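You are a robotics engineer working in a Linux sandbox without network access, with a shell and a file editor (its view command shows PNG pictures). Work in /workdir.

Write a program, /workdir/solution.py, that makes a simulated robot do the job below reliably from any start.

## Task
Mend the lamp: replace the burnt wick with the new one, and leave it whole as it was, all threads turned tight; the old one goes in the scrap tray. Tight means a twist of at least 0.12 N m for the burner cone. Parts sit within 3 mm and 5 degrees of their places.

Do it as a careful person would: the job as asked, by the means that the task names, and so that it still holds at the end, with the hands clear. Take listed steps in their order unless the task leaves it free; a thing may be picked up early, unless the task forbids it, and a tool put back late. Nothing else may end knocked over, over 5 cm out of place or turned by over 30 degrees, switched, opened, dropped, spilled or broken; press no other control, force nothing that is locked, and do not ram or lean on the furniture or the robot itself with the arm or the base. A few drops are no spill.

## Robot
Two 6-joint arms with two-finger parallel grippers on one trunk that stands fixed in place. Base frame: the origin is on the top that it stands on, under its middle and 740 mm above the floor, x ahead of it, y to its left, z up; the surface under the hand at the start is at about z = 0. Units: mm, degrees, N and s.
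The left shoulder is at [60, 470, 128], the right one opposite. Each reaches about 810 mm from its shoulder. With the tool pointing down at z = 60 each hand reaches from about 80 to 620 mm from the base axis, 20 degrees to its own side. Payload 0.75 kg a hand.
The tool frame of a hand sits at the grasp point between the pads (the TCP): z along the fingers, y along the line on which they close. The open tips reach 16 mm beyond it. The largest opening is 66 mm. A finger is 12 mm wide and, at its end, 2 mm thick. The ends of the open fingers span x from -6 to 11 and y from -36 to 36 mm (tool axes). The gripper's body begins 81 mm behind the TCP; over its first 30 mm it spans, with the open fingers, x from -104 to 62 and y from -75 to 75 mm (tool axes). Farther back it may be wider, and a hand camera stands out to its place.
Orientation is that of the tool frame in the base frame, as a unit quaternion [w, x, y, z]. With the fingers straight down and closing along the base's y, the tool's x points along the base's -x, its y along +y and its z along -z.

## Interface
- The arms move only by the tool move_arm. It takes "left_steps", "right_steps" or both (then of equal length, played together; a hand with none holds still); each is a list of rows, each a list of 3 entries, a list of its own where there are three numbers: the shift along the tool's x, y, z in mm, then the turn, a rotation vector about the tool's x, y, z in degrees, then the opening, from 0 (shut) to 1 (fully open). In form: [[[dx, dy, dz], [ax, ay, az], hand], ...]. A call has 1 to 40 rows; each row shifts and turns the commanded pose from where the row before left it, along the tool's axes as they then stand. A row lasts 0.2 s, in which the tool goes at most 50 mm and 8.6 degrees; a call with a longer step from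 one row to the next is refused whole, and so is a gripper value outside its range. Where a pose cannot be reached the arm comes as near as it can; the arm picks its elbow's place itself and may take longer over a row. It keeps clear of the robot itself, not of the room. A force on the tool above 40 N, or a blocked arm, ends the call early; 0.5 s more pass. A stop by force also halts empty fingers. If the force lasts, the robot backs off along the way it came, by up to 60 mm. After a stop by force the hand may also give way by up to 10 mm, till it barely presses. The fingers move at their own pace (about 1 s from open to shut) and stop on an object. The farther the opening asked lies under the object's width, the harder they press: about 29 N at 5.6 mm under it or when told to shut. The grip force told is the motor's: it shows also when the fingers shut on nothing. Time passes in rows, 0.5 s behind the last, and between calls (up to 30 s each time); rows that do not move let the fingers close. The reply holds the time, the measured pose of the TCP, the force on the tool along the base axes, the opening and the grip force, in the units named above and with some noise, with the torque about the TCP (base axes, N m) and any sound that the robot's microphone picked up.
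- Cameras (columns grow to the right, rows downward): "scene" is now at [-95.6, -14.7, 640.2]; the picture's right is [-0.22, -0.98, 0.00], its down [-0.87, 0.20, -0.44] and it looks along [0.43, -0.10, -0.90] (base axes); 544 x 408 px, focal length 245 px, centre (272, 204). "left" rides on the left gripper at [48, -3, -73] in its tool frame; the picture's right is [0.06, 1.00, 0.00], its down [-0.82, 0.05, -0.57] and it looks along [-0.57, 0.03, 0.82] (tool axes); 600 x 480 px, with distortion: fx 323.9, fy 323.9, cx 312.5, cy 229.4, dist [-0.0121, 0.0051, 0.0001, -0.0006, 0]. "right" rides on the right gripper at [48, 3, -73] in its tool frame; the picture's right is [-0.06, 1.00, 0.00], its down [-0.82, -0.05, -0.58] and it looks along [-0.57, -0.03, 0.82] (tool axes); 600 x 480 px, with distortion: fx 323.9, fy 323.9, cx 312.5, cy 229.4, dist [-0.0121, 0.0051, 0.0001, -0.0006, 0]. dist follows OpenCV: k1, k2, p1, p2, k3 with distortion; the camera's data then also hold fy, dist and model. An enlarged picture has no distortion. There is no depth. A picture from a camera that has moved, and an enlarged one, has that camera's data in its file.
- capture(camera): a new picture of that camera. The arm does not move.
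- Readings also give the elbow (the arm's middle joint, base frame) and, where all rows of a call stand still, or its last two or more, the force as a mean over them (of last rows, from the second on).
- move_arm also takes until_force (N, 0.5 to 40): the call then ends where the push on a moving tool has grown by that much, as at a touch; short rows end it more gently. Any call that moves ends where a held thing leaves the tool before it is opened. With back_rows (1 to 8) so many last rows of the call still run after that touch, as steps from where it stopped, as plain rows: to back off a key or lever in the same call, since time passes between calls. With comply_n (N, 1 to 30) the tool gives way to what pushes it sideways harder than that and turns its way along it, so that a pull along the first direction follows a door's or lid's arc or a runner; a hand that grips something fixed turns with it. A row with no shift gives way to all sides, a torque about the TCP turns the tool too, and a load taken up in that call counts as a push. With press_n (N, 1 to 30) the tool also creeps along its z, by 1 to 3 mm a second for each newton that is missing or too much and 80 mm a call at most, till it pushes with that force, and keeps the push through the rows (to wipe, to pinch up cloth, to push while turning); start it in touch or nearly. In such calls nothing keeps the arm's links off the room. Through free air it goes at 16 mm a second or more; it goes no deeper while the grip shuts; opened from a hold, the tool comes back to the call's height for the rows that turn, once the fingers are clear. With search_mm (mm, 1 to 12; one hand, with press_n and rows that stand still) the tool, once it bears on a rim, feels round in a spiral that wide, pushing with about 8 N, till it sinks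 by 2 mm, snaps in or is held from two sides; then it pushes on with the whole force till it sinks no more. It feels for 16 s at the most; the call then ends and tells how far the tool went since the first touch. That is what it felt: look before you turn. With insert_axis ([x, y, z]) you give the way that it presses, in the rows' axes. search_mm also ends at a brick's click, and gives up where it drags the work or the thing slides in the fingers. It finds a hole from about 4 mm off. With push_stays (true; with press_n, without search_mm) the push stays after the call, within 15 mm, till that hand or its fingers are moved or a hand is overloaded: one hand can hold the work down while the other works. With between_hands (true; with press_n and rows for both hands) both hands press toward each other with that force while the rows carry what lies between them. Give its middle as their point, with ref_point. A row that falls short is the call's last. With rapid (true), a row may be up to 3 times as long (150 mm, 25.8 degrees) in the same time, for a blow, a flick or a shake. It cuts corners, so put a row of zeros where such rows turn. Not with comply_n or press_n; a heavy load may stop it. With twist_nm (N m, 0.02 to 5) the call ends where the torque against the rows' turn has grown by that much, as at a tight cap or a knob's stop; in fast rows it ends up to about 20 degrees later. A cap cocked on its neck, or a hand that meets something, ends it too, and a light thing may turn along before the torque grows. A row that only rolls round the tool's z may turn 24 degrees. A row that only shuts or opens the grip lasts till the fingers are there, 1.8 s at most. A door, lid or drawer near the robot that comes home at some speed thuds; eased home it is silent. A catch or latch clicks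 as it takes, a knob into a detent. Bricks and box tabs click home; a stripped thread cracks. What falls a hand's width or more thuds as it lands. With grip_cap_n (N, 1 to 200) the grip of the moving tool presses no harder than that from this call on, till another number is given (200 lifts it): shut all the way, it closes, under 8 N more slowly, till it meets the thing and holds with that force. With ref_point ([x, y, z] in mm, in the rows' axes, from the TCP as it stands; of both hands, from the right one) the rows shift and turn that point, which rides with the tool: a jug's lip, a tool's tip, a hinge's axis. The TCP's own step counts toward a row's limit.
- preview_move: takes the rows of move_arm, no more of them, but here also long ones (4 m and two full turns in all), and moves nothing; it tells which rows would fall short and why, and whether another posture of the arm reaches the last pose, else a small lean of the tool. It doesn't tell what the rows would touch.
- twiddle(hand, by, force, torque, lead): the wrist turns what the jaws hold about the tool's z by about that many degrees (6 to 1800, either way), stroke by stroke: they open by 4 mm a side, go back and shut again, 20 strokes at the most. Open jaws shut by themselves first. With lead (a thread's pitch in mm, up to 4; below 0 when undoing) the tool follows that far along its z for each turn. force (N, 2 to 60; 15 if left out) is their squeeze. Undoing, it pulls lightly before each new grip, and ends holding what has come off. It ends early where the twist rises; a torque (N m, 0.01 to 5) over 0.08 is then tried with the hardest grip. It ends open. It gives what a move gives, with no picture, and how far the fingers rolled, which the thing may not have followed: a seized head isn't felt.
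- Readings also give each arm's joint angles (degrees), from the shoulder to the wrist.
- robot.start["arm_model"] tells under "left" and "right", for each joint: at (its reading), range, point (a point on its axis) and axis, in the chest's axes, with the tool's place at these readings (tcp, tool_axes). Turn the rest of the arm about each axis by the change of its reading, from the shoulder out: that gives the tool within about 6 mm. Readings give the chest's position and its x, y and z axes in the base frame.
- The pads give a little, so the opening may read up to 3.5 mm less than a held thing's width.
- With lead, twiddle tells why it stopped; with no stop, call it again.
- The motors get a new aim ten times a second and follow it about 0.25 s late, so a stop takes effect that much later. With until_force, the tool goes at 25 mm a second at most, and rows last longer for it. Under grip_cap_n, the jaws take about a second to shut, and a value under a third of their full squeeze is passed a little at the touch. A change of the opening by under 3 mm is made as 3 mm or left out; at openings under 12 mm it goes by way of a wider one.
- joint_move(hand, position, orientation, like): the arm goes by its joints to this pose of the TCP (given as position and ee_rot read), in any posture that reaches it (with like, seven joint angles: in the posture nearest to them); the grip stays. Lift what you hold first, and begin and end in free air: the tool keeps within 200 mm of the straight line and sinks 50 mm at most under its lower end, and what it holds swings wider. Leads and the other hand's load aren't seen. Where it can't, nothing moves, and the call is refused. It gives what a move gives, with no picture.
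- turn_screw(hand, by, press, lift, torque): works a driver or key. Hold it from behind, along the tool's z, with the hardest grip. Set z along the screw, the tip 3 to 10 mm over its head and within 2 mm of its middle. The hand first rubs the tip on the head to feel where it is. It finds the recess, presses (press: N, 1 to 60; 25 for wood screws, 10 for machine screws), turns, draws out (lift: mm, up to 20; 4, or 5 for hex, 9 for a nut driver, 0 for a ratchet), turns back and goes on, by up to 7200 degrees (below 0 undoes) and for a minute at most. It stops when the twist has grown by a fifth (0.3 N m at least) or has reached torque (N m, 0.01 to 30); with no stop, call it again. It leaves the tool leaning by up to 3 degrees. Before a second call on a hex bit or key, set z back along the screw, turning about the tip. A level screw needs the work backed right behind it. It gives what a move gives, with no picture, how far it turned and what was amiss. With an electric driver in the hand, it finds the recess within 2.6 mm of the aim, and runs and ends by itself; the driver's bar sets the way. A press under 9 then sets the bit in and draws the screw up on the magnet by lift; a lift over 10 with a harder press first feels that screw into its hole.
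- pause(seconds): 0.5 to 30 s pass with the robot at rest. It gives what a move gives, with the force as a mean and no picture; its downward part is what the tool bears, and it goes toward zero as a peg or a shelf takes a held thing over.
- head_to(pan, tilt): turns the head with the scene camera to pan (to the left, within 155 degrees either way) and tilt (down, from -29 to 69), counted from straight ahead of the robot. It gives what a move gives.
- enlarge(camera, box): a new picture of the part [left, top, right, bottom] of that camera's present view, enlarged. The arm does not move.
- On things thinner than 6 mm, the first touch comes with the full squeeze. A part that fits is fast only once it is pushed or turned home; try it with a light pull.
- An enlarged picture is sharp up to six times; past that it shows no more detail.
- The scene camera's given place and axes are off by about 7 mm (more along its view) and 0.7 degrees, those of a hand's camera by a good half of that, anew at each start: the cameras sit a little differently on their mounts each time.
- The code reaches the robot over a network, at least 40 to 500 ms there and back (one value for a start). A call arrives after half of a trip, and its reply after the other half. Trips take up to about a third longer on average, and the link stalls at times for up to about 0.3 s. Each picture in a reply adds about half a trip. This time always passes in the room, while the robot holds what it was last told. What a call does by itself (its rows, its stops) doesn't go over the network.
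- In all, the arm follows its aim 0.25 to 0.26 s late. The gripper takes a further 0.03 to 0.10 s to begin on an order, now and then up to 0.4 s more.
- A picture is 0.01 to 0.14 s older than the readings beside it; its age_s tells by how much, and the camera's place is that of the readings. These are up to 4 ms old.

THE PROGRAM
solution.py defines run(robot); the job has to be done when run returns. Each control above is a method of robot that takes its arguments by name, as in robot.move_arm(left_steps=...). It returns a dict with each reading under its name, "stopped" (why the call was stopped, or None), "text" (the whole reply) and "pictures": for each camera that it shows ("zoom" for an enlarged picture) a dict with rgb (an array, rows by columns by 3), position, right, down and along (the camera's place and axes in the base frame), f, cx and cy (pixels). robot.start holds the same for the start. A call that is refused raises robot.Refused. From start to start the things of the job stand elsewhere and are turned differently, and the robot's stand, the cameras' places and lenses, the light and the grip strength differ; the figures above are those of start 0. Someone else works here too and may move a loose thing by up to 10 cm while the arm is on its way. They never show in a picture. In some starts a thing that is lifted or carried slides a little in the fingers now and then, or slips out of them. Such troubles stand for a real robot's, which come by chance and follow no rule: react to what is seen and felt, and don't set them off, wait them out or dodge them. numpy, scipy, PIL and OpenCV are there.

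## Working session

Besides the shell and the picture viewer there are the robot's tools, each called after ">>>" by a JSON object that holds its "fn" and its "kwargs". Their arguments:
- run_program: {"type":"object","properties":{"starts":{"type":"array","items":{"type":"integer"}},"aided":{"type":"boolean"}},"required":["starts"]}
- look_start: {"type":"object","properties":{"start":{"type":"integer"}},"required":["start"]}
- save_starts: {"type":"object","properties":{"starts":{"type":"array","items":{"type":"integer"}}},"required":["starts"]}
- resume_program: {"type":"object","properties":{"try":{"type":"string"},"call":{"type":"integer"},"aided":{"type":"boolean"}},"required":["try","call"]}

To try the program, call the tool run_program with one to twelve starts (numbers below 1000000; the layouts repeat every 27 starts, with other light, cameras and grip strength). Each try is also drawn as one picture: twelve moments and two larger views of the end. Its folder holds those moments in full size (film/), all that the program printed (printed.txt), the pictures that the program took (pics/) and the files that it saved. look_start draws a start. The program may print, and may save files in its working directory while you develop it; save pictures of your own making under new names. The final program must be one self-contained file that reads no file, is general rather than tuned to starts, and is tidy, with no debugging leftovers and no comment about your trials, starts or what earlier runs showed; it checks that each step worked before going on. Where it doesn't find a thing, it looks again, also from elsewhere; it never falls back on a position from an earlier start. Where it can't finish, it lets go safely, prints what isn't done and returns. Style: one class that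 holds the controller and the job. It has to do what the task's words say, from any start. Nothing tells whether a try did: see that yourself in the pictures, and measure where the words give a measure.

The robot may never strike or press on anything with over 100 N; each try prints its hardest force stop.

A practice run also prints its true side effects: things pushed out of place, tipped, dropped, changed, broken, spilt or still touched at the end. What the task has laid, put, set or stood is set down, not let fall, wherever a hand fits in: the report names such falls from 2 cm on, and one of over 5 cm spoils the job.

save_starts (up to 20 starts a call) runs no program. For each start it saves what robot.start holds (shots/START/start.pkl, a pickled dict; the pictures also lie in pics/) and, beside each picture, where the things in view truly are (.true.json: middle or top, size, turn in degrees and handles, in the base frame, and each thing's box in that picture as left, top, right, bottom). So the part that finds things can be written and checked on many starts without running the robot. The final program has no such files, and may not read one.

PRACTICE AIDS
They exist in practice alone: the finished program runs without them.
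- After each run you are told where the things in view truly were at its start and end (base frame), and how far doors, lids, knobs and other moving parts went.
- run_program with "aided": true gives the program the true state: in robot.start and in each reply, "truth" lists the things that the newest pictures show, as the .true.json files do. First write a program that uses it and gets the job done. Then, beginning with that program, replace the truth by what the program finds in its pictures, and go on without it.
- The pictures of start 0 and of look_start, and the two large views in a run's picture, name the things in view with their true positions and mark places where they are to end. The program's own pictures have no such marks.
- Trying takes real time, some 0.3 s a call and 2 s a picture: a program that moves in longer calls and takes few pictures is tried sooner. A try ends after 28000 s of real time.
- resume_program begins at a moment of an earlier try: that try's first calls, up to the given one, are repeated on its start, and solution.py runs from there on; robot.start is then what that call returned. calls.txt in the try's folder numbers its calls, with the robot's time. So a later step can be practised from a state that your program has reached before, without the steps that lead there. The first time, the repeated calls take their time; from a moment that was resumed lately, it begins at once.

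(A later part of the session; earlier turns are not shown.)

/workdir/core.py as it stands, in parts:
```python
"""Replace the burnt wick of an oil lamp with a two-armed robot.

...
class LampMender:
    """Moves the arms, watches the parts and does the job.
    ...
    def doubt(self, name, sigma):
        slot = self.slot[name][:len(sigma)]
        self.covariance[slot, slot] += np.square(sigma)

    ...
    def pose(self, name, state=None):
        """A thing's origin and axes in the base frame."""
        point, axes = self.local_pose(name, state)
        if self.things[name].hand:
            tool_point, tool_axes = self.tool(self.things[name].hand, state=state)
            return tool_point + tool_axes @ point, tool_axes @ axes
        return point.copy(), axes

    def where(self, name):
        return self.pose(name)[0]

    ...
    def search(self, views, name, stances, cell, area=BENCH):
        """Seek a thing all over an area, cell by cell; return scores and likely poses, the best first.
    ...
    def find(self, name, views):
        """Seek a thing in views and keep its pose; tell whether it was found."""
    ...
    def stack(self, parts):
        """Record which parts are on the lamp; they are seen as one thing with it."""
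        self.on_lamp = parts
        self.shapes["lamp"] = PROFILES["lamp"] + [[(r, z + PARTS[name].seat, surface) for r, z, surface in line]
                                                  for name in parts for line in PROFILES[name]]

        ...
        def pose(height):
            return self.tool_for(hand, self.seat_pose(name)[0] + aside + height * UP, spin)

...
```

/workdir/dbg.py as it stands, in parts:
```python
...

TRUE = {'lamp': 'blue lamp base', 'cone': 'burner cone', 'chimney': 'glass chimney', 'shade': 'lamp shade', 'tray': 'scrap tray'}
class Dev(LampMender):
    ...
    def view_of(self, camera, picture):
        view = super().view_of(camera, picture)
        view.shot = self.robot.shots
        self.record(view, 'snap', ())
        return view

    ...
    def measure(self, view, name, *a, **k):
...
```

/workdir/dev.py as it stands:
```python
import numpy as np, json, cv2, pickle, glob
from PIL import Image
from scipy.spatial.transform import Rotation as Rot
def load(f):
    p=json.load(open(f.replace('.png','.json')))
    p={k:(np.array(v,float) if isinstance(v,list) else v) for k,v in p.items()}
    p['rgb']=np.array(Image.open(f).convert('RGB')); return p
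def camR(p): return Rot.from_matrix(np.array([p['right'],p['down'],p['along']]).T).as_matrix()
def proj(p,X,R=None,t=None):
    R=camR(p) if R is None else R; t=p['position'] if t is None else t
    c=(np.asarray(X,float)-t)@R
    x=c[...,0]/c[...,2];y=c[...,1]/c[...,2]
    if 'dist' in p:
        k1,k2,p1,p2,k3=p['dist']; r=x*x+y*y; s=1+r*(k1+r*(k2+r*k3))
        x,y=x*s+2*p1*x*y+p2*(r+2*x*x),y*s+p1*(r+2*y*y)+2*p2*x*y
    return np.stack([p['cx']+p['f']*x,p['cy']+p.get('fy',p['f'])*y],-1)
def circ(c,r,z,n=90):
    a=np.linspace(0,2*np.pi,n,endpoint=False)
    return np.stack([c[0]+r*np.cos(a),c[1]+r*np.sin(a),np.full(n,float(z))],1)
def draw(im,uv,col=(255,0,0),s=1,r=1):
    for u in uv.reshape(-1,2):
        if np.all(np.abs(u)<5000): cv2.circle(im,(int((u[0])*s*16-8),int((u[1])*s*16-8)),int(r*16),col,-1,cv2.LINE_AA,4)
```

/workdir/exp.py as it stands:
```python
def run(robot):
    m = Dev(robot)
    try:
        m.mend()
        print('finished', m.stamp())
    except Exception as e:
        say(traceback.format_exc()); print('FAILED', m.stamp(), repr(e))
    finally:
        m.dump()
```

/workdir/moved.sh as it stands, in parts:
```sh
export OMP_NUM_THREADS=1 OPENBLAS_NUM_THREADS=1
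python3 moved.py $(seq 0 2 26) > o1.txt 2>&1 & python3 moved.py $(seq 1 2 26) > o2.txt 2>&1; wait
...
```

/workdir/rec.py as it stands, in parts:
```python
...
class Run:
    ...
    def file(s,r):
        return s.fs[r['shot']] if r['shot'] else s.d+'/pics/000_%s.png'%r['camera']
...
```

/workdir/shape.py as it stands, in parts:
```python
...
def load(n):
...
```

View /workdir/runs/032_start25/film.png

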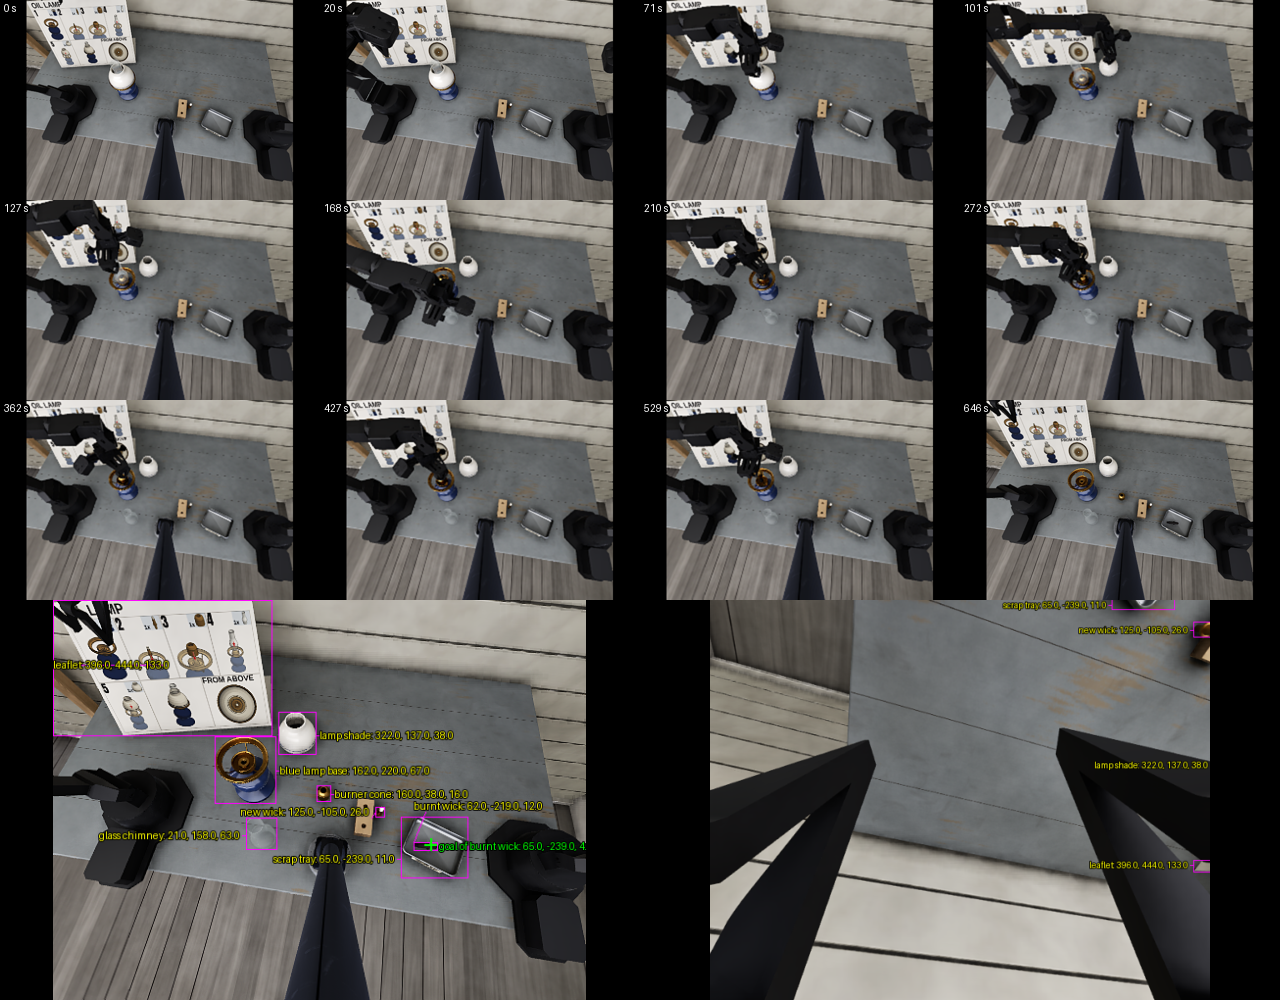

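```bash
cd /workdir && cat src/c_vision.py
```

```text
    # ------------------------------------------------------------- estimation

    def track(self, name, mean, sigma):
        """Give a name six or more numbers in the filter, forgetting what was known of it."""
        if name not in self.slot:
            self.slot[name] = np.arange(len(self.state), len(self.state) + len(mean))
            self.state = np.r_[self.state, mean]
            self.covariance = np.pad(self.covariance, (0, len(mean)))
        slot = self.slot[name]
        self.state[slot] = mean
        self.covariance[slot, :] = self.covariance[:, slot] = 0
        self.doubt(name, sigma)

    def doubt(self, name, sigma):
        slot = self.slot[name][:len(sigma)]
        self.covariance[slot, slot] += np.square(sigma)

    def put(self, name, point, axes=None, hand=None, sigma=(10, 10, 0.1, 0.05, 0.05, 0)):
        """Record a thing at a pose in the base frame, or in a hand's tool frame."""
        self.things[name] = SimpleNamespace(axes=np.eye(3) if axes is None else axes, hand=hand)
        self.track(name, np.r_[point, 0, 0, 0], sigma)

    def local_pose(self, name, state=None):
        numbers = (self.state if state is None else state)[self.slot[name]]
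        return numbers[:3], self.turned(numbers[3:]) @ self.things[name].axes

    def pose(self, name, state=None):
        """A thing's origin and axes in the base frame."""
        point, axes = self.local_pose(name, state)
        if self.things[name].hand:
            tool_point, tool_axes = self.tool(self.things[name].hand, state=state)
            return tool_point + tool_axes @ point, tool_axes @ axes
        return point.copy(), axes

    def where(self, name):
        return self.pose(name)[0]

    def eye(self, view, state=None):
        """True place and axes of the camera that took a view."""
        error = (self.state if state is None else state)[self.slot[view.camera]][-6:]
        if view.camera == "scene":
            return view.point + error[:3], self.turned(error[3:]) @ view.axes
        point, axes = self.tool(view.camera, view.joints, state)
        mount_point, mount_axes = self.mount[view.camera]
        return point + axes @ (mount_point + error[:3]), axes @ self.turned(error[3:]) @ mount_axes

    # ---------------------------------------------------------------- pictures

    def view_of(self, camera, picture):
        """A picture with its lens, and its brightness and warmth as two channels."""
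        root = np.sqrt(picture["rgb"].astype(np.float32) + 4)
        tint = np.dstack([root.mean(2), root[..., 0] - root[..., 2]])
        return SimpleNamespace(
            camera=camera, tint=cv2.GaussianBlur(tint, (0, 0), 0.8), slopes={},
            joints=self.joints.get(camera), width=self.width(camera) if camera in HANDS else None,
            size=np.array(tint.shape[1::-1]), point=np.array(picture["position"], float),
            axes=Rotation.from_matrix(np.array([picture[k] for k in ("right", "down", "along")]).T).as_matrix(),
            focal=np.array([picture["f"], picture.get("fy", picture["f"])]),
            centre=np.array([picture["cx"], picture["cy"]]) - 0.5, lens=picture.get("dist", np.zeros(5)))

    def snap(self, camera):
        if camera in HANDS:
            moved = np.abs(self.joints[camera] - self.last_look[camera]).max()
            self.last_look[camera] = self.joints[camera]
            self.doubt(camera, np.full(6, min(0.03 + 0.006 * moved, 0.2)))
        return self.view_of(camera, self.robot.capture(camera=camera)["pictures"][camera])

    @staticmethod
    def pixels(view, points):
        """Where points, given in the camera's frame, show in the picture."""
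        flat = np.clip(points[..., :2] / np.maximum(points[..., 2:], 1.0), -3, 3)
        x, y = flat[..., 0], flat[..., 1]
        k1, k2, p1, p2, k3 = view.lens
        r2 = x * x + y * y
        radial = 1 + r2 * (k1 + r2 * (k2 + r2 * k3))
        bent = np.stack([x * radial + 2 * p1 * x * y + p2 * (r2 + 2 * x * x),
                         y * radial + 2 * p2 * x * y + p1 * (r2 + 2 * y * y)], -1)
        return view.centre + view.focal * bent

    def project(self, view, name, points, state=None):
        """Where points of a thing, given in its own frame, show in the picture."""
        eye_point, eye_axes = self.eye(view, state)
        point, axes = self.tool(view.camera, view.joints, state) if name == "fingers" else self.pose(name, state)
        return self.pixels(view, (points @ axes.T + point - eye_point) @ eye_axes)

    # ---------------------------------------------------------------- outlines

    @staticmethod
    def finger_corners(view, side):
        """Four corners along the outline of a finger, as its camera sees it."""
        y = view.width / 2
        return np.array([(15.96, y + 8.85, -13.3), (9.055, y - 1.5, 16.7), (9.055, y, 16.7),
                         (-1.8, y, 16.82), (-9.27, y, -28.18)]) * (1, side, 1)

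    def in_sight(self, view, spots):
        """Which picture points lie inside the frame and beside the fingers."""
        seen = np.all((spots > 3) & (spots < view.size - 4), axis=-1)
        for side in (1, -1) if view.camera in HANDS else ():
            back, _, top, tip, root = self.project(view, "fingers", self.finger_corners(view, side))
            beyond = [side * (spots - a) @ ((b - a)[::-1] * (1, -1)) / np.linalg.norm(b - a)
                      for a, b in ((top, back), (tip, top), (root, tip))]
            seen &= np.max(beyond, axis=0) > 3
        return seen

    @staticmethod
    def cast(bands, eye, rays):
        """First band of a turned part that each ray meets, and after how many ray lengths."""
        r0, z0, r1, z1 = bands.T
        rise = np.where(np.abs(z1 - z0) < 0.01, 0.01, z1 - z0)
        slope = (r1 - r0) / rise
        radius, growth = r0 + slope * (eye[2] - z0), slope * rays[:, 2:]
        a = (rays[:, :2] ** 2).sum(1, keepdims=True) - growth ** 2
        b = (rays[:, :2] @ eye[:2])[:, None] - radius * growth
        square = b * b - a * (eye[:2] @ eye[:2] - radius ** 2)
        reach = np.full(a.shape, 1e6)
        for sign in (1, -1):
            t = (sign * np.sqrt(np.abs(square)) - b) / (a + 1e-12)
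            share = (eye[2] + t * rays[:, 2:] - z0) / rise
            reach = np.where((square >= 0) & (t > 0) & (share >= 0) & (share <= 1) & (t < reach), t, reach)
        return reach.argmin(1), reach.min(1)

    def bands(self, name):
        """The conical bands of a turned thing, with their surfaces."""
        pairs = [pair for line in self.shapes[name] for pair in zip(line, line[1:])]
        return np.array([a[:2] + b[:2] for a, b in pairs], float), [b[2] for _, b in pairs]

    def contours(self, name, eye, spacing):
        """Points and tangents of all rims and flanks that may show as edges from an eye."""
        bands, surfaces = self.bands(name)
        points, tangents = [], []
        facing = []
        for (r0, z0, r1, z1), surface in zip(bands, surfaces):
            facing.append(lambda angle, r=r0, z=z0, dr=r1 - r0, dz=z1 - z0:
                          dz * (eye[0] * np.cos(angle) + eye[1] * np.sin(angle) - r) > dr * (eye[2] - z))
            cosine = (r0 + (r1 - r0) * (eye[2] - z0) / (z1 - z0 + 1e-9)) / (np.hypot(*eye[:2]) + 1e-9)
            for sign in (1, -1) if abs(cosine) < 1 else ():
                angle = np.arctan2(eye[1], eye[0]) + sign * np.arccos(cosine)
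                ends = np.array([(r * np.cos(angle), r * np.sin(angle), z) for r, z in ((r0, z0), (r1, z1))])
                length = np.linalg.norm(ends[1] - ends[0])
                count = int(length / spacing) + 1
                points.append(ends[0] + np.outer((np.arange(count) + 0.5) / count, ends[1] - ends[0]))
                tangents.append(np.tile((ends[1] - ends[0]) / length, (count, 1)))
        for k, band in enumerate(bands):
            joined = k + 1 < len(bands) and np.array_equal(bands[k + 1, :2], band[2:])
            opens = k == 0 or not np.array_equal(bands[k - 1, 2:], band[:2])
            for (r, z), inner in [(band[2:], joined)] + [(band[:2], False)] * opens:
                angle = np.linspace(0, 2 * np.pi, int(2 * np.pi * r / spacing) + 8 * (r > 0), endpoint=False)
                if inner and surfaces[k] == surfaces[k + 1]:
                    angle = angle[facing[k](angle) != facing[k + 1](angle)]
                points.append(np.c_[r * np.cos(angle), r * np.sin(angle), np.full(len(angle), z)])
                tangents.append(np.c_[-np.sin(angle), np.cos(angle), 0 * angle])
        return np.vstack(points), np.vstack(tangents)

    def surfaces_met(self, name, eye, rays):
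        """Surface and distance at which rays from the eye first meet a turned thing.

        Glass counts only on the thing whose outline is being drawn.
        """
        met, nearest = np.full(len(rays), "plain", object), np.full(len(rays), 1e6)
        for other in self.things.keys() & self.shapes.keys():
            bands, surfaces = self.bands(other)
            solid = np.array([other == name or not s.startswith("glass") for s in surfaces])
            if solid.any():
                point, axes = self.pose(other)
                band, reach = self.cast(bands[solid], (eye - point) @ axes, rays @ axes)
                met = np.where(reach < nearest, np.array(surfaces, object)[solid][band], met)
                nearest = np.minimum(reach, nearest)
        return met, nearest

    def outline(self, view, name):
        """The edges that a thing should show: points, tangents and the change in tint across them."""
        if name in FACES or name == "fingers":
            points, tangents, steps = self.wire_outline(view, name)
            outside = np.zeros(len(points))
        else:
            eye = self.eye(view)[0]
            point, axes = self.pose(name)
            size = self.bands(name)[0].max()
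            spacing = min(5 * np.linalg.norm(eye - point) / view.focal[0], size / 25)
            points, tangents = self.contours(name, (eye - point) @ axes, max(spacing, size / 60))
            rays = points @ axes.T + point - eye
            distance = np.linalg.norm(rays, axis=1, keepdims=True)
            aside = np.cross(rays, tangents @ axes.T)
            aside *= 0.12 / (np.linalg.norm(aside, axis=1, keepdims=True) + 1e-9)
            (back, back_at), (front, front_at) = (self.surfaces_met(name, eye, (rays + s * aside) / distance)
                                                  for s in (-1, 1))
            gaps = np.array([back_at, front_at]) - distance.T
            keep = (gaps.max(0) > -1.5) & (gaps.min(0) > -5) & (gaps.min(0) < 5) & (back != front)
            steps = np.array([np.subtract(TINT[b], TINT[a]) for a, b in zip(back, front)])
            outside = 1.0 * (front == "plain") - (back == "plain")
            points, tangents, steps, outside = points[keep], tangents[keep], steps[keep], outside[keep]
        if name != "fingers":
            seen = self.in_sight(view, self.project(view, name, points))
            points, tangents, steps, outside = points[seen], tangents[seen], steps[seen], outside[seen]
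        return SimpleNamespace(name=name, points=points, tangents=tangents, outside=outside, full=70,
                               steps=steps / np.maximum(np.linalg.norm(steps, axis=1, keepdims=True), 1e-6))

    def wire_outline(self, view, name):
        """Points, tangents and steps in tint along the straight edges of a square thing or the fingers."""
        lines = []
        for side in (1, -1) if name == "fingers" else ():
            back, thin, top, tip, root = self.finger_corners(view, side)
            lines += [(a, b, n, (side, 0)) for a, b, n in ((back, thin, 25), (top, tip, 8), (tip, root, 25))]
        for half, front, back, tint in FACES.get(name, ()):
            point, axes = self.pose(name)
            eye = (self.eye(view)[0] - point) @ axes
            corners = np.array([(-half, *front), (half, *front), (half, *back), (-half, *back)])
            for a, b in zip(corners, np.roll(corners, -1, axis=0)):
                wall_shows = name == "block" and np.cross(b - a, eye - a)[2] < 0
                flat = (1, 1, not wall_shows)
                lines.append((a * flat, b * flat, 24 // len(FACES[name]), np.negative(tint)))
        points, tangents, steps = [], [], []
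        for a, b, count, step in lines:
            points += [a + share * (b - a) for share in (np.arange(count) + 1) / (count + 1)]
            tangents += [(b - a) / np.linalg.norm(b - a)] * count
            steps += [step] * count
        return np.array(points), np.array(tangents), np.array(steps, float)

    def on_picture(self, view, edges, state=None):
        """Picture points of an outline and the unit normals there."""
        spots, ahead = self.project(view, edges.name, np.array([edges.points, edges.points + 0.01 * edges.tangents]), state)
        along = ahead - spots
        return spots, along[:, ::-1] * (-1, 1) / (np.linalg.norm(along, axis=1, keepdims=True) + 1e-12)

    # ----------------------------------------------------------------- fitting

    @staticmethod
    def agreement(slope, steps):
        """How well slopes of tint bear out expected steps, from -1 to 1; no step expects any edge."""
        along = slope[..., 0] * steps[..., 0] + slope[..., 1] * steps[..., 1]
        strength = np.where(steps.any(-1), along, 0.5 * np.abs(slope[..., 0]))
        return strength, strength / (np.abs(strength) + 0.35)

    def matches(self, view, edges, radius, zoom=0.0, count=1):
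        """Shift an outline within a radius (pixels) and enlarge it by up to a share; return the best scores and places."""
        spots, normals = self.on_picture(view, edges)
        signed = np.flatnonzero(edges.steps.any(1))
        if len(signed) < 20:
            return []
        size = np.ptp(spots, axis=0).max()
        stride = 2 if size > 70 else 1
        if stride not in view.slopes:
            smooth = cv2.GaussianBlur(view.tint, (0, 0), 0.4 + 1.3 * (stride - 1))
            slopes = np.dstack([np.gradient(smooth, axis=1), np.gradient(smooth, axis=0)]) * stride
            view.slopes[stride] = np.pad(slopes, ((160, 160), (160, 160), (0, 0)))
        shifts = np.arange(-int(min(radius, 150)), int(min(radius, 150)) + 1, stride)
        growths = np.arange(-int(zoom * size / 5), int(zoom * size / 5) + 1) * 5 / size
        zoomed = spots + np.multiply.outer(growths, spots - spots.mean(0))
        signed = signed[::len(signed) // 150 + 1]
        score = np.zeros((len(zoomed), len(shifts), len(shifts)), np.float32)
        for layer, k in product(range(len(zoomed)), signed):
            x, y = np.clip(np.round(zoomed[layer, k]), 0, view.size - 1).astype(int) + 160 + shifts[0]
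            window = view.slopes[stride][y:y + len(shifts) * stride:stride, x:x + len(shifts) * stride:stride]
            strength = window @ np.float32(np.outer(normals[k], edges.steps[k]).ravel())
            score[layer] += strength / (np.abs(strength) + 0.35) / len(signed)
        found = []
        for _ in range(count):
            layer, row, column = np.unravel_index(score.argmax(), score.shape)
            found.append((score[layer, row, column], zoomed[layer] + (shifts[column], shifts[row])))
            score[max(layer - 1, 0):layer + 2, max(row - 3, 0):row + 4, max(column - 3, 0):column + 4] = -1
        return found

    def nearest_edges(self, view, edges, spots, normals, spread):
        """For each outline point the offset to the likeliest edge along its normal, its weight and its sharpness.

        Shiny things are full of edges, so one with calm ground beyond it is preferred.
        """
        along = np.arange(-np.ceil(2.5 * spread) - 1, np.ceil(2.5 * spread) + 1.1, 0.5)

        def tint_at(offsets):
            line = np.float32(spots[:, None] + normals[:, None] * offsets[..., None])
            return cv2.remap(view.tint, line, None, cv2.INTER_CUBIC, borderMode=cv2.BORDER_REPLICATE)

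        strength, score = self.agreement(2 * np.gradient(tint_at(along), axis=1), edges.steps[:, None])
        peak = (strength[:, 1:-1] >= strength[:, 2:]) & (strength[:, 1:-1] > strength[:, :-2])
        sharpness = peak * np.maximum(score[:, 1:-1], 0) * np.exp(-0.5 * (along[1:-1] / spread) ** 2)
        beyond = [tint_at(along[1:-1] + gap * edges.outside[:, None]) for gap in (2, 4, 6, 9)]
        weight = sharpness / (1 + np.square(np.ptp(beyond, axis=0) / 1.5).sum(-1))
        row, best = np.arange(len(spots)), weight.argmax(1)
        before, top, after = (strength[row, best + k] for k in range(3))
        offset = along[best + 1] + 0.25 * (before - after) / np.minimum(before + after - 2 * top, -1e-6)
        return np.clip(offset, along[0], along[-1]), weight[row, best], sharpness[row, best]

    @staticmethod
    def picture_flaws(spots, normals, edges):
        """Edge shifts that blur, bloom and an imperfect model cause without any change of pose."""
        spread = 0.005 * (spots - spots.mean(0))
        return np.c_[0.25 * normals, normals * spread[:, :1], normals * spread[:, 1:], 0.3 * edges.steps[:, 0]]

    def fit(self, view, edges, aim, loose):
        """Lay an outline on the picture's edges, starting from the picture points `aim`.

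        The thing's pose is given the extra doubt `loose`. Returns the quality of
        the fit and its normal equations, without changing the filter.
        """
        own = self.slot.get(edges.name, np.zeros(0, int))
        free = np.r_[self.slot[view.camera], own]
        prior = self.covariance[np.ix_(free, free)] + np.diag(np.r_[np.zeros(len(free) - len(own)), np.square(loose)])
        state = self.state.copy()
        for round_, spread in enumerate((2, 2, 3, 2.5, 2, 1.5, 1.2, 1, 1, 1)):
            spots, normals = self.on_picture(view, edges, state)
            if round_ < 2:
                offset, weight = ((aim - spots) * normals).sum(1), np.ones(len(spots))
            else:
                offset, weight, sharpness = self.nearest_edges(view, edges, spots, normals, spread)
            if round_ in (0, 2, 6):
                slope = np.zeros((len(spots), len(free)))
                for column, index in enumerate(free):
                    nudged = state.copy()
                    nudged[index] += 0.01
                    slope[:, column] = ((self.project(view, edges.name, edges.points, nudged) - spots) * normals).sum(1) * 100
            weight_of = weight / (0.4 * spread) ** 2 * min(1.0, 60 / len(spots))
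            flaws = self.picture_flaws(spots, normals, edges)
            weighted, flawed = slope.T * weight_of, flaws.T * weight_of
            weighted -= weighted @ flaws @ np.linalg.solve(flawed @ flaws + np.eye(flaws.shape[1]), flawed)
            matrix = weighted @ slope
            vector = weighted @ (offset + slope @ (state - self.state)[free])
            gain = np.linalg.solve(np.eye(len(free)) + matrix @ prior, vector)
            state[free] = self.state[free] + prior @ gain
        quality, strain = sharpness[edges.steps.any(1)].mean(), gain @ prior @ gain
        return SimpleNamespace(merit=quality * self.share_seen(edges) - 0.003 * strain, quality=quality, strain=strain,
                               state=state, free=free, matrix=matrix, vector=vector, evidence=vector @ prior @ gain)

    def adopt(self, name, found, loose):
        """Put a fit into the filter; a thing that is clearly not where it was has moved."""
        free, unit = found.free, np.eye(len(found.free))
        prior = self.covariance[np.ix_(free, free)]
        unmoved = found.vector @ prior @ np.linalg.solve(unit + found.matrix @ prior, found.vector)
        if found.evidence - unmoved > 12:
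            self.doubt(name, loose)
        gain = self.covariance[:, free] @ np.linalg.inv(unit + found.matrix @ self.covariance[np.ix_(free, free)])
        self.state = self.state + gain @ found.vector
        self.covariance = self.covariance - gain @ found.matrix @ self.covariance[free]
        self.covariance = (self.covariance + self.covariance.T) / 2

    @staticmethod
    def share_seen(edges):
        return np.sqrt(min(edges.steps.any(1).sum() / edges.full, 1))

    def best_fit(self, view, name, radius, loose):
        """The best fit of a thing within a radius (pixels) of where it is believed to be, if it is in sight."""
        edges = self.outline(view, name)
        zoom = 0.14 if name == "fingers" else 0.04 + 0.01 * loose[2]
        fits = [self.fit(view, edges, aim, loose) for _, aim in self.matches(view, edges, radius, zoom, 3)]
        return max(fits, key=lambda fit: fit.merit, default=None)

    def measure(self, view, name, radius=25, loose=(15, 15, 0, 0, 0, 0), least=0.23):
        """Fit a thing near where it is believed to be; tell whether it was seen."""
        loose = () if name == "fingers" else loose
        found = self.best_fit(view, name, radius, loose)
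        if not found or found.merit < least:
            return False
        self.adopt(name, found, loose)
        return True

    def search(self, views, name, stances, cell, area=BENCH):
        """Seek a thing all over an area, cell by cell; return scores and likely poses, the best first.

        Stances are the (height, axes) in which the thing may rest there.
        """
        loose = (cell, cell, 0, 0, 0, 15 * (len(stances) > 1))
        guesses, found = [], []
        for view in views:
            for x, y in product(*(np.arange(low + cell / 2, high, cell) for low, high in area)):
                radius = view.focal[0] * (0.6 * cell / np.linalg.norm(self.eye(view)[0] - (x, y, 50)) + self.wobble(view))
                for height, axes in stances:
                    self.put(name, (x, y, height), axes)
                    edges = self.outline(view, name)
                    guesses += [(score * self.share_seen(edges), view, (x, y, height), axes, edges, aim)
                                for score, aim in self.matches(view, edges, radius)]
        for _, view, point, axes, edges, aim in sorted(guesses, key=lambda guess: -guess[0])[:40]:
            self.put(name, point, axes)
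            pose = self.pose(name, self.fit(view, edges, aim, loose).state)
            if all(np.linalg.norm(pose[0] - other[1][0]) > 12 or np.trace(pose[1].T @ other[1][1]) < 2.9 for other in found):
                self.put(name, *pose)
                fits = [self.best_fit(each, name, 6 + each.focal[0] * self.wobble(each), loose) for each in views]
                merits = sorted([fit.merit for fit in fits if fit] + [0, 0])
                found.append((merits[-1] + 0.5 * merits[-2], pose))
        del self.things[name]
        return sorted(found, key=lambda each: -each[0])

    def wobble(self, view):
        """How far, in radians, a camera's line of sight may be off."""
        slot = self.slot[view.camera]
        turns = np.zeros((3, len(slot)))
        for column, index in enumerate(slot):
            nudged = self.state.copy()
            nudged[index] += 1
            turns[:, column] = self.eye(view, nudged)[1][:, 2] - self.eye(view)[1][:, 2]
        return 2 * np.sqrt(np.trace(turns @ self.covariance[np.ix_(slot, slot)] @ turns.T))
```

```bash
cd /workdir && cat > an7.py <<'E'
import glob,re,sys
import numpy as np
rows=[]
for d in sorted(glob.glob('runs/0[23]*_start*')):
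    if int(d[5:8])<23: continue
    try: L=open(d+'/log.txt').read().split('=====')[0].split('\n')
    except: continue
    last={}; oks={}
    for l in L:
        m=re.search(r'(\w+) measure (lamp|tray|new wick|leaflet) (ok|NO).*?\[(.*?)\] d\[.*true \[(.*?)\]',l)
        if m:
            last[m.group(2)]=np.array(m.group(4).split(),float)[:2]-np.array(m.group(5).split(),float)
            oks.setdefault(m.group(2),[]); 
            if m.group(3)=='ok': oks[m.group(2)].append(m.group(1)[0])
    if len(last)==4:
        rows.append([np.linalg.norm(last[k]) for k in ('lamp','tray','new wick')])
        if rows[-1][2]>10 or rows[-1][1]>18: print(d[5:],np.round(rows[-1]),{k:''.join(v) for k,v in oks.items()})
print(len(rows),np.percentile(rows,[50,80,90,97,100],axis=0).round(1))
E
python3 an7.py; cat rec.py | head -40; cat replay.py | head -60
```

```text
023_start4 [ 1.  3. 29.] {'lamp': 'ls', 'leaflet': 'lrrs', 'tray': 'lllrrs', 'new wick': 'llrrs'}
024_start14 [12. 18. 12.] {'lamp': 'llrrs', 'leaflet': 'lr', 'tray': 'ls', 'new wick': 'lls'}
025_start23 [11. 30.  4.] {'lamp': 'lls', 'leaflet': 'llrrs', 'tray': '', 'new wick': 'lllrrs'}
025_start31 [ 4.  1. 29.] {'lamp': 'llrs', 'leaflet': 'lrrs', 'tray': 'lllrr', 'new wick': 'llrrs'}
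027_start22 [ 8. 14. 10.] {'lamp': 'lsrlr', 'leaflet': 'lrsr', 'tray': 'rsr', 'new wick': 'llsrr'}
031_start31 [ 3.  4. 28.] {'lamp': 'lsrl', 'leaflet': 'lsrr', 'tray': 'llrrl', 'new wick': 'srr'}
031_start4 [ 1.  3. 28.] {'lamp': 'sl', 'leaflet': 'lsrr', 'tray': 'slrrl', 'new wick': 'srrl'}
032_start25 [ 3. 26. 27.] {'lamp': 'sll', 'leaflet': 'rr', 'tray': 'r', 'new wick': 'r'}
94 [[ 5.2  3.8  4.1]
 [10.2  6.8  7.5]
 [12.4 11.1  9. ]
 [18.9 15.8 27.6]
 [35.8 29.8 28.7]]
from core import *
import dev,pickle,glob,copy
from vis0 import tile
np.set_printoptions(precision=2,suppress=True,linewidth=190)
class Run:
    def __init__(s,name):
        s.d='runs/'+name; s.L=pickle.load(open(s.d+'/log.pkl','rb')); s.recs=s.L['records']
        fs=sorted(glob.glob(s.d+'/pics/*.png')); first=[f for f in fs if '/000_' in f]; s.first=first; n=sum(bool(x[2].get('pictures')) for x in s.L['log'][1:]); s.fs=[None]+[f for f in fs if f not in first][-n:]
        s.start=pickle.load(open('shots/0/start.pkl','rb'))
    def file(s,r):
        return s.fs[r['shot']] if r['shot'] else s.d+'/pics/000_%s.png'%r['camera']
    def at(s,k,shapes=True):
        r=s.recs[k]
        class R: start=s.start
        m=LampMender(R); keep=m.shapes; m.__dict__.update(copy.deepcopy(r['self']))
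        if not shapes or not m.shapes: m.shapes=keep
        p=dev.load(s.file(r)); v=m.view_of(r['camera'],p); v.rgb=p['rgb']
        r0=[x for x in s.recs if x['shot']==r['shot'] and x['camera']==r['camera']][0]
        if v.camera in HANDS: v.joints=r0['self']['joints'][v.camera]; v.width=r0['self']['reading'][v.camera+'_grip_width']
        return m,v,r
    def shot(s,n,**k):
        return s.at([i for i,r in enumerate(s.recs) if r['shot']==n][0],**k)
def over(m,v,names,s=1,state=None,gamma=.75):
    im=(255*(v.rgb/255.)**gamma).astype(np.uint8)
    if s!=1: im=cv2.resize(im,None,fx=s,fy=s,interpolation=cv2.INTER_CUBIC)
    for n in names:
        e=m.outline(v,n)
        if not len(e.points): continue
        uv=m.project(v,n,e.points,state)+.5; g=e.steps.any(1); dev.draw(im,uv[g],s=s,r=.8); dev.draw(im,uv[~g],(0,255,0),s=s,r=.8)
    return im
"""Replay the lamp measurements of a logged run with the present code."""
import sys
from rec import *
def replay(n,probe=None,quiet=False):
    r=Run(n)
    class R: start=r.start
    m=LampMender(R); last={}; shot=-1; out=[]
    first=[rr for rr in r.recs if 'lamp' in rr['self']['things'] and rr['what']=='measure'][0]
    for k,rr in enumerate(r.recs):
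        if rr['camera']=='scene': continue
        h=rr['camera']; m.joints=dict(rr['self']['joints']); m.reading=rr['self']['reading']
        if rr['what']=='snap':
            moved=np.abs(m.joints[h]-last.get(h,m.joints[h])).max(); last[h]=m.joints[h]
            if rr['shot']>5: m.doubt(h,np.full(6,min(0.03+0.006*moved,0.2)))
            p=dev.load(r.file(rr)); v=m.view_of(h,p); v.rgb=p['rgb']; out.append(v); v.shot=rr['shot']; continue
        v=[x for x in out if x.shot==rr['shot'] and x.camera==h][0]
        name,a,kw=rr['args']
        if name=='fingers': m.measure(v,name,40); continue
        if name!='lamp': continue
        if 'lamp' not in m.things:
            m.put('lamp',first['self']['state'][first['self']['slot']['lamp']][:3],sigma=(25,25,.1,.05,.05,5))
        if rr['self']['on_lamp']!=m.on_lamp: m.stack(rr['self']['on_lamp']); m.doubt('lamp',(1,1))
        extra=probe(m,v,rr) if probe and rr['shot']>5 else ''
        ok=m.measure(v,name,*a,**kw); f=m.last_fit
        t=rr['truth'].get('blue lamp base',{}).get('centre')
        if rr['shot']>5 and not quiet: print(n[4:],rr['shot'],'tool',m.tool(h,v.joints)[0].round(1),'m%.2f s%2.0f'%(f.merit,f.strain),m.where('lamp')[:2].round(1),t[:2],extra)
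    return m
def zprobe(m,v,rr):
    f=m.best_fit(v,'lamp',40,(15,15,8,0,0,0))
    return 'free: q%.2f z%.1f'%(f.quality,f.state[m.slot['lamp']][2])
if __name__=='__main__':
    for n in sys.argv[1:]: replay(n,zprobe)
```

```bash
cd /workdir && nproc && cat build.py && cat > sv.py <<'E'
"""Replay the first survey of logged runs with the present code and several orders."""
import sys,os
os.environ['OMP_NUM_THREADS']=os.environ['OPENBLAS_NUM_THREADS']='1'
from rec import *
cv2.setNumThreads(1)
ORD={'a':["lamp","leaflet","tray","block","new wick"],'b':["lamp","tray","block","leaflet","new wick"],'c':["lamp","tray","block","new wick","leaflet"]}
def one(n):
    r=Run(n); out={}
    class R: start=r.start
    for key in sys.argv[1]:
        m=LampMender(R); last={}; views=[]
        m.stack(["burnt wick","cone","chimney","shade"])
        for rr in r.recs:
            if rr['what']=='measure' and rr['args'][0]!='fingers': break
            h=rr['camera']; m.joints=dict(rr['self']['joints']); m.reading=rr['self']['reading']
            if rr['what']=='snap':
                if h!='scene':
                    moved=np.abs(m.joints[h]-last.get(h,m.joints[h])).max(); last[h]=m.joints[h]
                    if rr['shot']: m.doubt(h,np.full(6,min(0.03+0.006*moved,0.2)))
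                v=m.view_of(h,dev.load(r.file(rr)))
                if rr['shot']: views.append(v)
            else: m.measure(v,'fingers',40)
        T=rr['truth']
        for name in ORD[key]: m.find(name,views[-6:])
        e=[np.linalg.norm(m.where(a)[:2]-T[b]['centre'][:2]) if a in m.things else 99 for a,b in (('lamp','blue lamp base'),('tray','scrap tray'),('new wick','new wick'))]
        if 'leaflet' in m.things:
            p,A=m.pose('leaflet'); d=(np.array(T['leaflet']['centre'])-p)@A; e+=list(d[:2])
        else: e+=[99,99]
        e.append(np.linalg.norm(m.where('block')[:2]-m.where('new wick')[:2]) if {'block','new wick'}<=m.things.keys() else 99)
        out[key]=np.round(e)
    print(n,' | '.join('%s %s'%(k,' '.join('%3d'%x for x in v)) for k,v in out.items()),flush=True)
for n in sys.argv[2:]: one(n)
E
python3 build.py dbg.py exp.py; time python3 sv.py abc 032_start25
```

```text
2
import sys,glob
src=''.join(open(f).read() for f in sorted(glob.glob('src/*.py')))
open('core.py','w').write(src)
if len(sys.argv)>1: open('solution.py','w').write(src+''.join('\n\n'+open(f).read() for f in sys.argv[1:] if f!='final'))
032_start25 a   4  16  14  34 -44  35 | b   2  11   9  -4   1  38 | c   2  11   9  -4   1  38
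real	2m45.222s
user	2m42.857s
sys	0m0.237s
```

```bash
cd /workdir && cp core.py core_sv.py && mkdir -p /tmp/sv && cp sv.py rec.py dev.py vis0.py lib0.py core.py /tmp/sv/ 2>/dev/null; ln -sfn /workdir/runs /tmp/sv/runs; ln -sfn /workdir/shots /tmp/sv/shots; cd /tmp/sv; ls -d runs/02[3-8]_* runs/03[0-2]_* | while read d; do [ -f $d/log.pkl ] && grep -q 'measure new wick.*true' $d/log.txt && basename $d; done > list.txt; wc -l list.txt; grep -E '^(025|027|031|032)' list.txt > l2.txt; wc -l l2.txt; (nohup sh -c "cat l2.txt | xargs -P 2 -n 1 python3 sv.py ab" > out.txt 2>&1 &) ; cat /workdir/src/b_motion.py
```

```text
94 list.txt
44 l2.txt
    # ------------------------------------------------------------- kinematics

    @staticmethod
    def about(axis, degrees):
        """Rotation matrices about the x, y or z axis (0, 1, 2)."""
        angle = np.radians(degrees)
        i, j = (axis + 1) % 3, (axis + 2) % 3
        matrix = np.zeros(np.shape(angle) + (3, 3))
        matrix[..., axis, axis] = 1
        matrix[..., i, i] = matrix[..., j, j] = np.cos(angle)
        matrix[..., j, i], matrix[..., i, j] = np.sin(angle), -np.sin(angle)
        return matrix

    @staticmethod
    def turned(vector):
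        """Rotation matrix of a rotation vector."""
        return cv2.Rodrigues(np.radians(np.asarray(vector, float)))[0]

    def links(self, hand, joints):
        """Elbow, wrist, grasp point and tool axes for (arrays of) joint angles."""
        q = np.moveaxis(np.asarray(joints, float), -1, 0)
        waist = self.about(2, q[0])
        elbow = self.shoulder[hand] + UPPER_ARM * (waist @ self.about(1, q[1] + UPPER_ARM_BEND))[..., 2]
        forearm = waist @ self.about(1, q[1] + q[2])
        wrist = elbow + FOREARM * forearm[..., 2]
        axes = forearm @ self.about(2, q[3]) @ self.about(1, q[4]) @ self.about(2, q[5])
        return elbow, wrist, wrist + HAND * axes[..., 2], axes

    def solve(self, hand, point, axes):
        """Joint angles for (arrays of) tool poses; NaN where out of reach."""
        wrist = point - HAND * axes[..., 2] - self.shoulder[hand]
        span = np.linalg.norm(wrist, axis=-1)
        lean = np.arccos(wrist[..., 2] / span)
        with np.errstate(invalid="ignore"):
            upper = lean - np.arccos((span ** 2 + UPPER_ARM ** 2 - FOREARM ** 2) / (2 * span * UPPER_ARM))
            fore = lean + np.arccos((span ** 2 + FOREARM ** 2 - UPPER_ARM ** 2) / (2 * span * FOREARM))
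            waist, upper, fore = np.degrees([np.arctan2(wrist[..., 1], wrist[..., 0]), upper, fore])
            rest = self.about(1, -fore) @ self.about(2, -waist) @ axes
            roll, pitch, spin = np.degrees([np.arctan2(rest[..., 1, 2], rest[..., 0, 2]),
                                            np.arccos(rest[..., 2, 2]),
                                            np.arctan2(rest[..., 2, 1], -rest[..., 2, 0])])
        upper = upper - UPPER_ARM_BEND
        return np.stack([waist, upper, fore - upper, roll, pitch, spin], -1)

    def pointing_down(self, heading, lean=0.0):
        """Tool axes with the camera looking toward heading and the fingers leaning that way."""
        return self.about(2, heading) @ self.about(1, 180 - np.asarray(lean, float))

    def offsets(self, hand, state=None):
        """What has to be added to a hand's joint readings to get the true angles."""
        return (self.state if state is None else state)[self.slot[hand]][:6]

    def tool(self, hand, joints=None, state=None):
        """True grasp point and tool axes, by default as the hand stands now."""
        joints = self.joints[hand] if joints is None else joints
        return self.links(hand, joints + self.offsets(hand, state))[2:]

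    def joints_for(self, hand, point, axes):
        """Joint readings at which the tool truly has this pose."""
        return self.solve(hand, point, axes) - self.offsets(hand)

    @staticmethod
    def within_range(joints, slack=0.0):
        return np.all((joints > JOINT_LOW - slack) & (joints < JOINT_HIGH + slack), axis=-1)

    # ----------------------------------------------------------------- motion

    def take_in(self, reply):
        """Keep the readings of a reply."""
        self.reading = reply
        for hand in HANDS:
            w, x, y, z = reply[hand + "_ee_rot"]
            self.joints[hand] = self.solve(hand, np.array(reply[hand + "_position"], float),
                                           Rotation.from_quat([x, y, z, w]).as_matrix())
        return reply

    def width(self, hand):
        return self.reading[hand + "_grip_width"]

    def pressing(self, hand):
        return self.reading[hand + "_contact_force"][2]

    def held(self, hand):
        return next((name for name, thing in self.things.items() if thing.hand == hand), None)

    def play(self, hand, commands, **options):
        """Send commanded joint angles as rows; tell whether they all ran."""
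        rows = []
        point, axes = self.links(hand, self.command[hand])[2:]
        for next_point, next_axes in zip(*self.links(hand, commands)[2:]):
            turn = Rotation.from_matrix(axes.T @ next_axes).as_rotvec(degrees=True)
            pieces = int(max(np.linalg.norm(next_point - point) / 48, np.linalg.norm(turn) / 8.4)) + 1
            shift = (next_point - point) / pieces
            for _ in range(pieces):
                rows.append([(axes.T @ shift).tolist(), (turn / pieces).tolist(), self.opening[hand]])
                axes = axes @ self.turned(turn / pieces)
            point, axes = next_point, next_axes
        self.command[hand] = commands[-1]
        for first in range(0, len(rows), 40):
            reply = self.take_in(self.robot.move_arm(**{hand + "_steps": rows[first:first + 40]}, **options))
            done = not reply["stopped"] and "out of reach" not in reply["text"]
            if not done:
                self.command[hand] = self.joints[hand] + WEIGHT_LEAD
            name = self.held(hand)
            if name and self.width(hand) < 0.6 * PARTS[name].width:
                del self.things[name]
                raise LookupError(name, "has slipped out of the fingers")
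            if not done:
                return False
        return True

    def follow(self, hand, path, free=True, gain=1.0, rest=1, **options):
        """Lead the joints along a path of readings, making up for their friction.

        After a move through free air the lead is known again, so the record of
        the commanded pose is set from the readings; in touch it is left alone.
        """
        commands, before = [], self.joints[hand] if free else self.goal[hand]
        lead = self.command[hand] - before
        for joints in path:
            moving = np.abs(joints - before) > 0.025
            self.way[hand] = np.where(moving, np.sign(joints - before), self.way[hand])
            full = WEIGHT_LEAD + FRICTION_LEAD * self.way[hand]
            lead = np.where(moving, lead + gain * (full - lead), lead)
            before = np.where(moving, joints, before)
            commands.append(joints + lead)
        self.goal[hand] = path[-1]
        done = self.play(hand, np.array(commands + commands[-1:] * rest), **options)
        if not done:
            self.way[hand] = np.zeros(6)
        if free or not done:
            self.anchor(hand)
        return done

    def anchor(self, hand):
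        self.goal[hand] = self.joints[hand]
        self.command[hand] = self.joints[hand] + WEIGHT_LEAD + FRICTION_LEAD * self.way[hand]

    @staticmethod
    def easing(steps):
        """Shares of a way at which rows end: at least that many, slow at both ends."""
        count = int(np.ceil(steps)) + 2
        speed = np.minimum(np.minimum(np.arange(count) + 1, count - np.arange(count)), 3)
        return np.cumsum(speed) / speed.sum()

    def straight(self, hand, point, axes, step, start=None):
        """Joint readings along a straight line to a true pose."""
        from_point, from_axes = self.tool(hand, start)
        turn = Rotation.from_matrix(axes @ from_axes.T).as_rotvec(degrees=True)
        shares = self.easing(max(np.linalg.norm(point - from_point) / step, np.linalg.norm(turn) / 5))
        path = self.joints_for(hand, from_point + np.outer(shares, point - from_point),
                               Rotation.from_rotvec(np.outer(shares, turn), degrees=True).as_matrix() @ from_axes)
        if not self.within_range(path, 3.5).all():
            raise RuntimeError(f"the {hand} hand cannot reach where it has to go")
        return path

    def move(self, hand, point, axes=None, step=15.0, within=None, tip=(0, 0, 0)):
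        """Go straight to a true pose, and correct till the tip is within so many mm."""
        axes = self.tool(hand)[1] if axes is None else axes
        done = self.follow(hand, self.straight(hand, point, axes, step))
        for _ in range(4 if within else 0):
            now_point, now_axes = self.tool(hand)
            if not done or now_point[2] > point[2] + 6 and self.pressing(hand) > 20:
                raise LookupError("lamp", f"or something else has stopped the {hand} hand")
            if np.linalg.norm(now_point - point + (now_axes - axes) @ tip) < within:
                break
            done = self.follow(hand, [self.joints_for(hand, point, axes)], gain=0.8)

    def fingers(self, hand, opening, **options):
        """Open or shut the fingers to so many mm and tell how wide they stand."""
        self.opening[hand] = float(np.clip(opening / FULL_OPENING, 0, 1))
        self.play(hand, np.array([self.command[hand]] * 3), **options)
        return self.width(hand)

    def push_lead(self, hand, force):
        """How far the commands must lead the joints for the tool to push with a force."""
        nudged = self.links(hand, self.joints[hand] + 0.01 * np.eye(6))[2] - self.links(hand, self.joints[hand])[2]
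        torque = nudged @ force / np.radians(10)
        return WEIGHT_LEAD + FRICTION_LEAD * np.tanh(torque / 0.5) + torque / STIFFNESS

    def relax(self, hand):
        """Take back the command till the tool no longer pushes on what it touches."""
        self.play(hand, np.array([self.joints[hand] + WEIGHT_LEAD] * 2))
        self.way[hand], self.goal[hand] = np.zeros(6), self.joints[hand]

    def rise(self, hand, height, step=12.0):
        self.move(hand, self.tool(hand)[0] + height * UP, step=step)

    def feel_down(self, hand, point, axes, beyond):
        """Sink step by step to a pose and on, till the tool stalls; tell how far above the pose it stands."""
        for height in np.arange(self.tool(hand)[0][2] - point[2] - 2.5, -beyond, -2.5):
            joints, goal = self.joints_for(hand, point + height * UP, axes), self.goal[hand]
            done = self.follow(hand, [np.where(np.abs(joints - goal) < DEAD_BAND, goal, joints)], free=False)
            lag = self.tool(hand)[0][2] - point[2] - height
            if lag > (3.5 if self.pressing(hand) > 9 else 6.5) or not done:
                break
            if lag < 1.0:
                self.anchor(hand)
        return self.tool(hand)[0][2] - point[2]
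```

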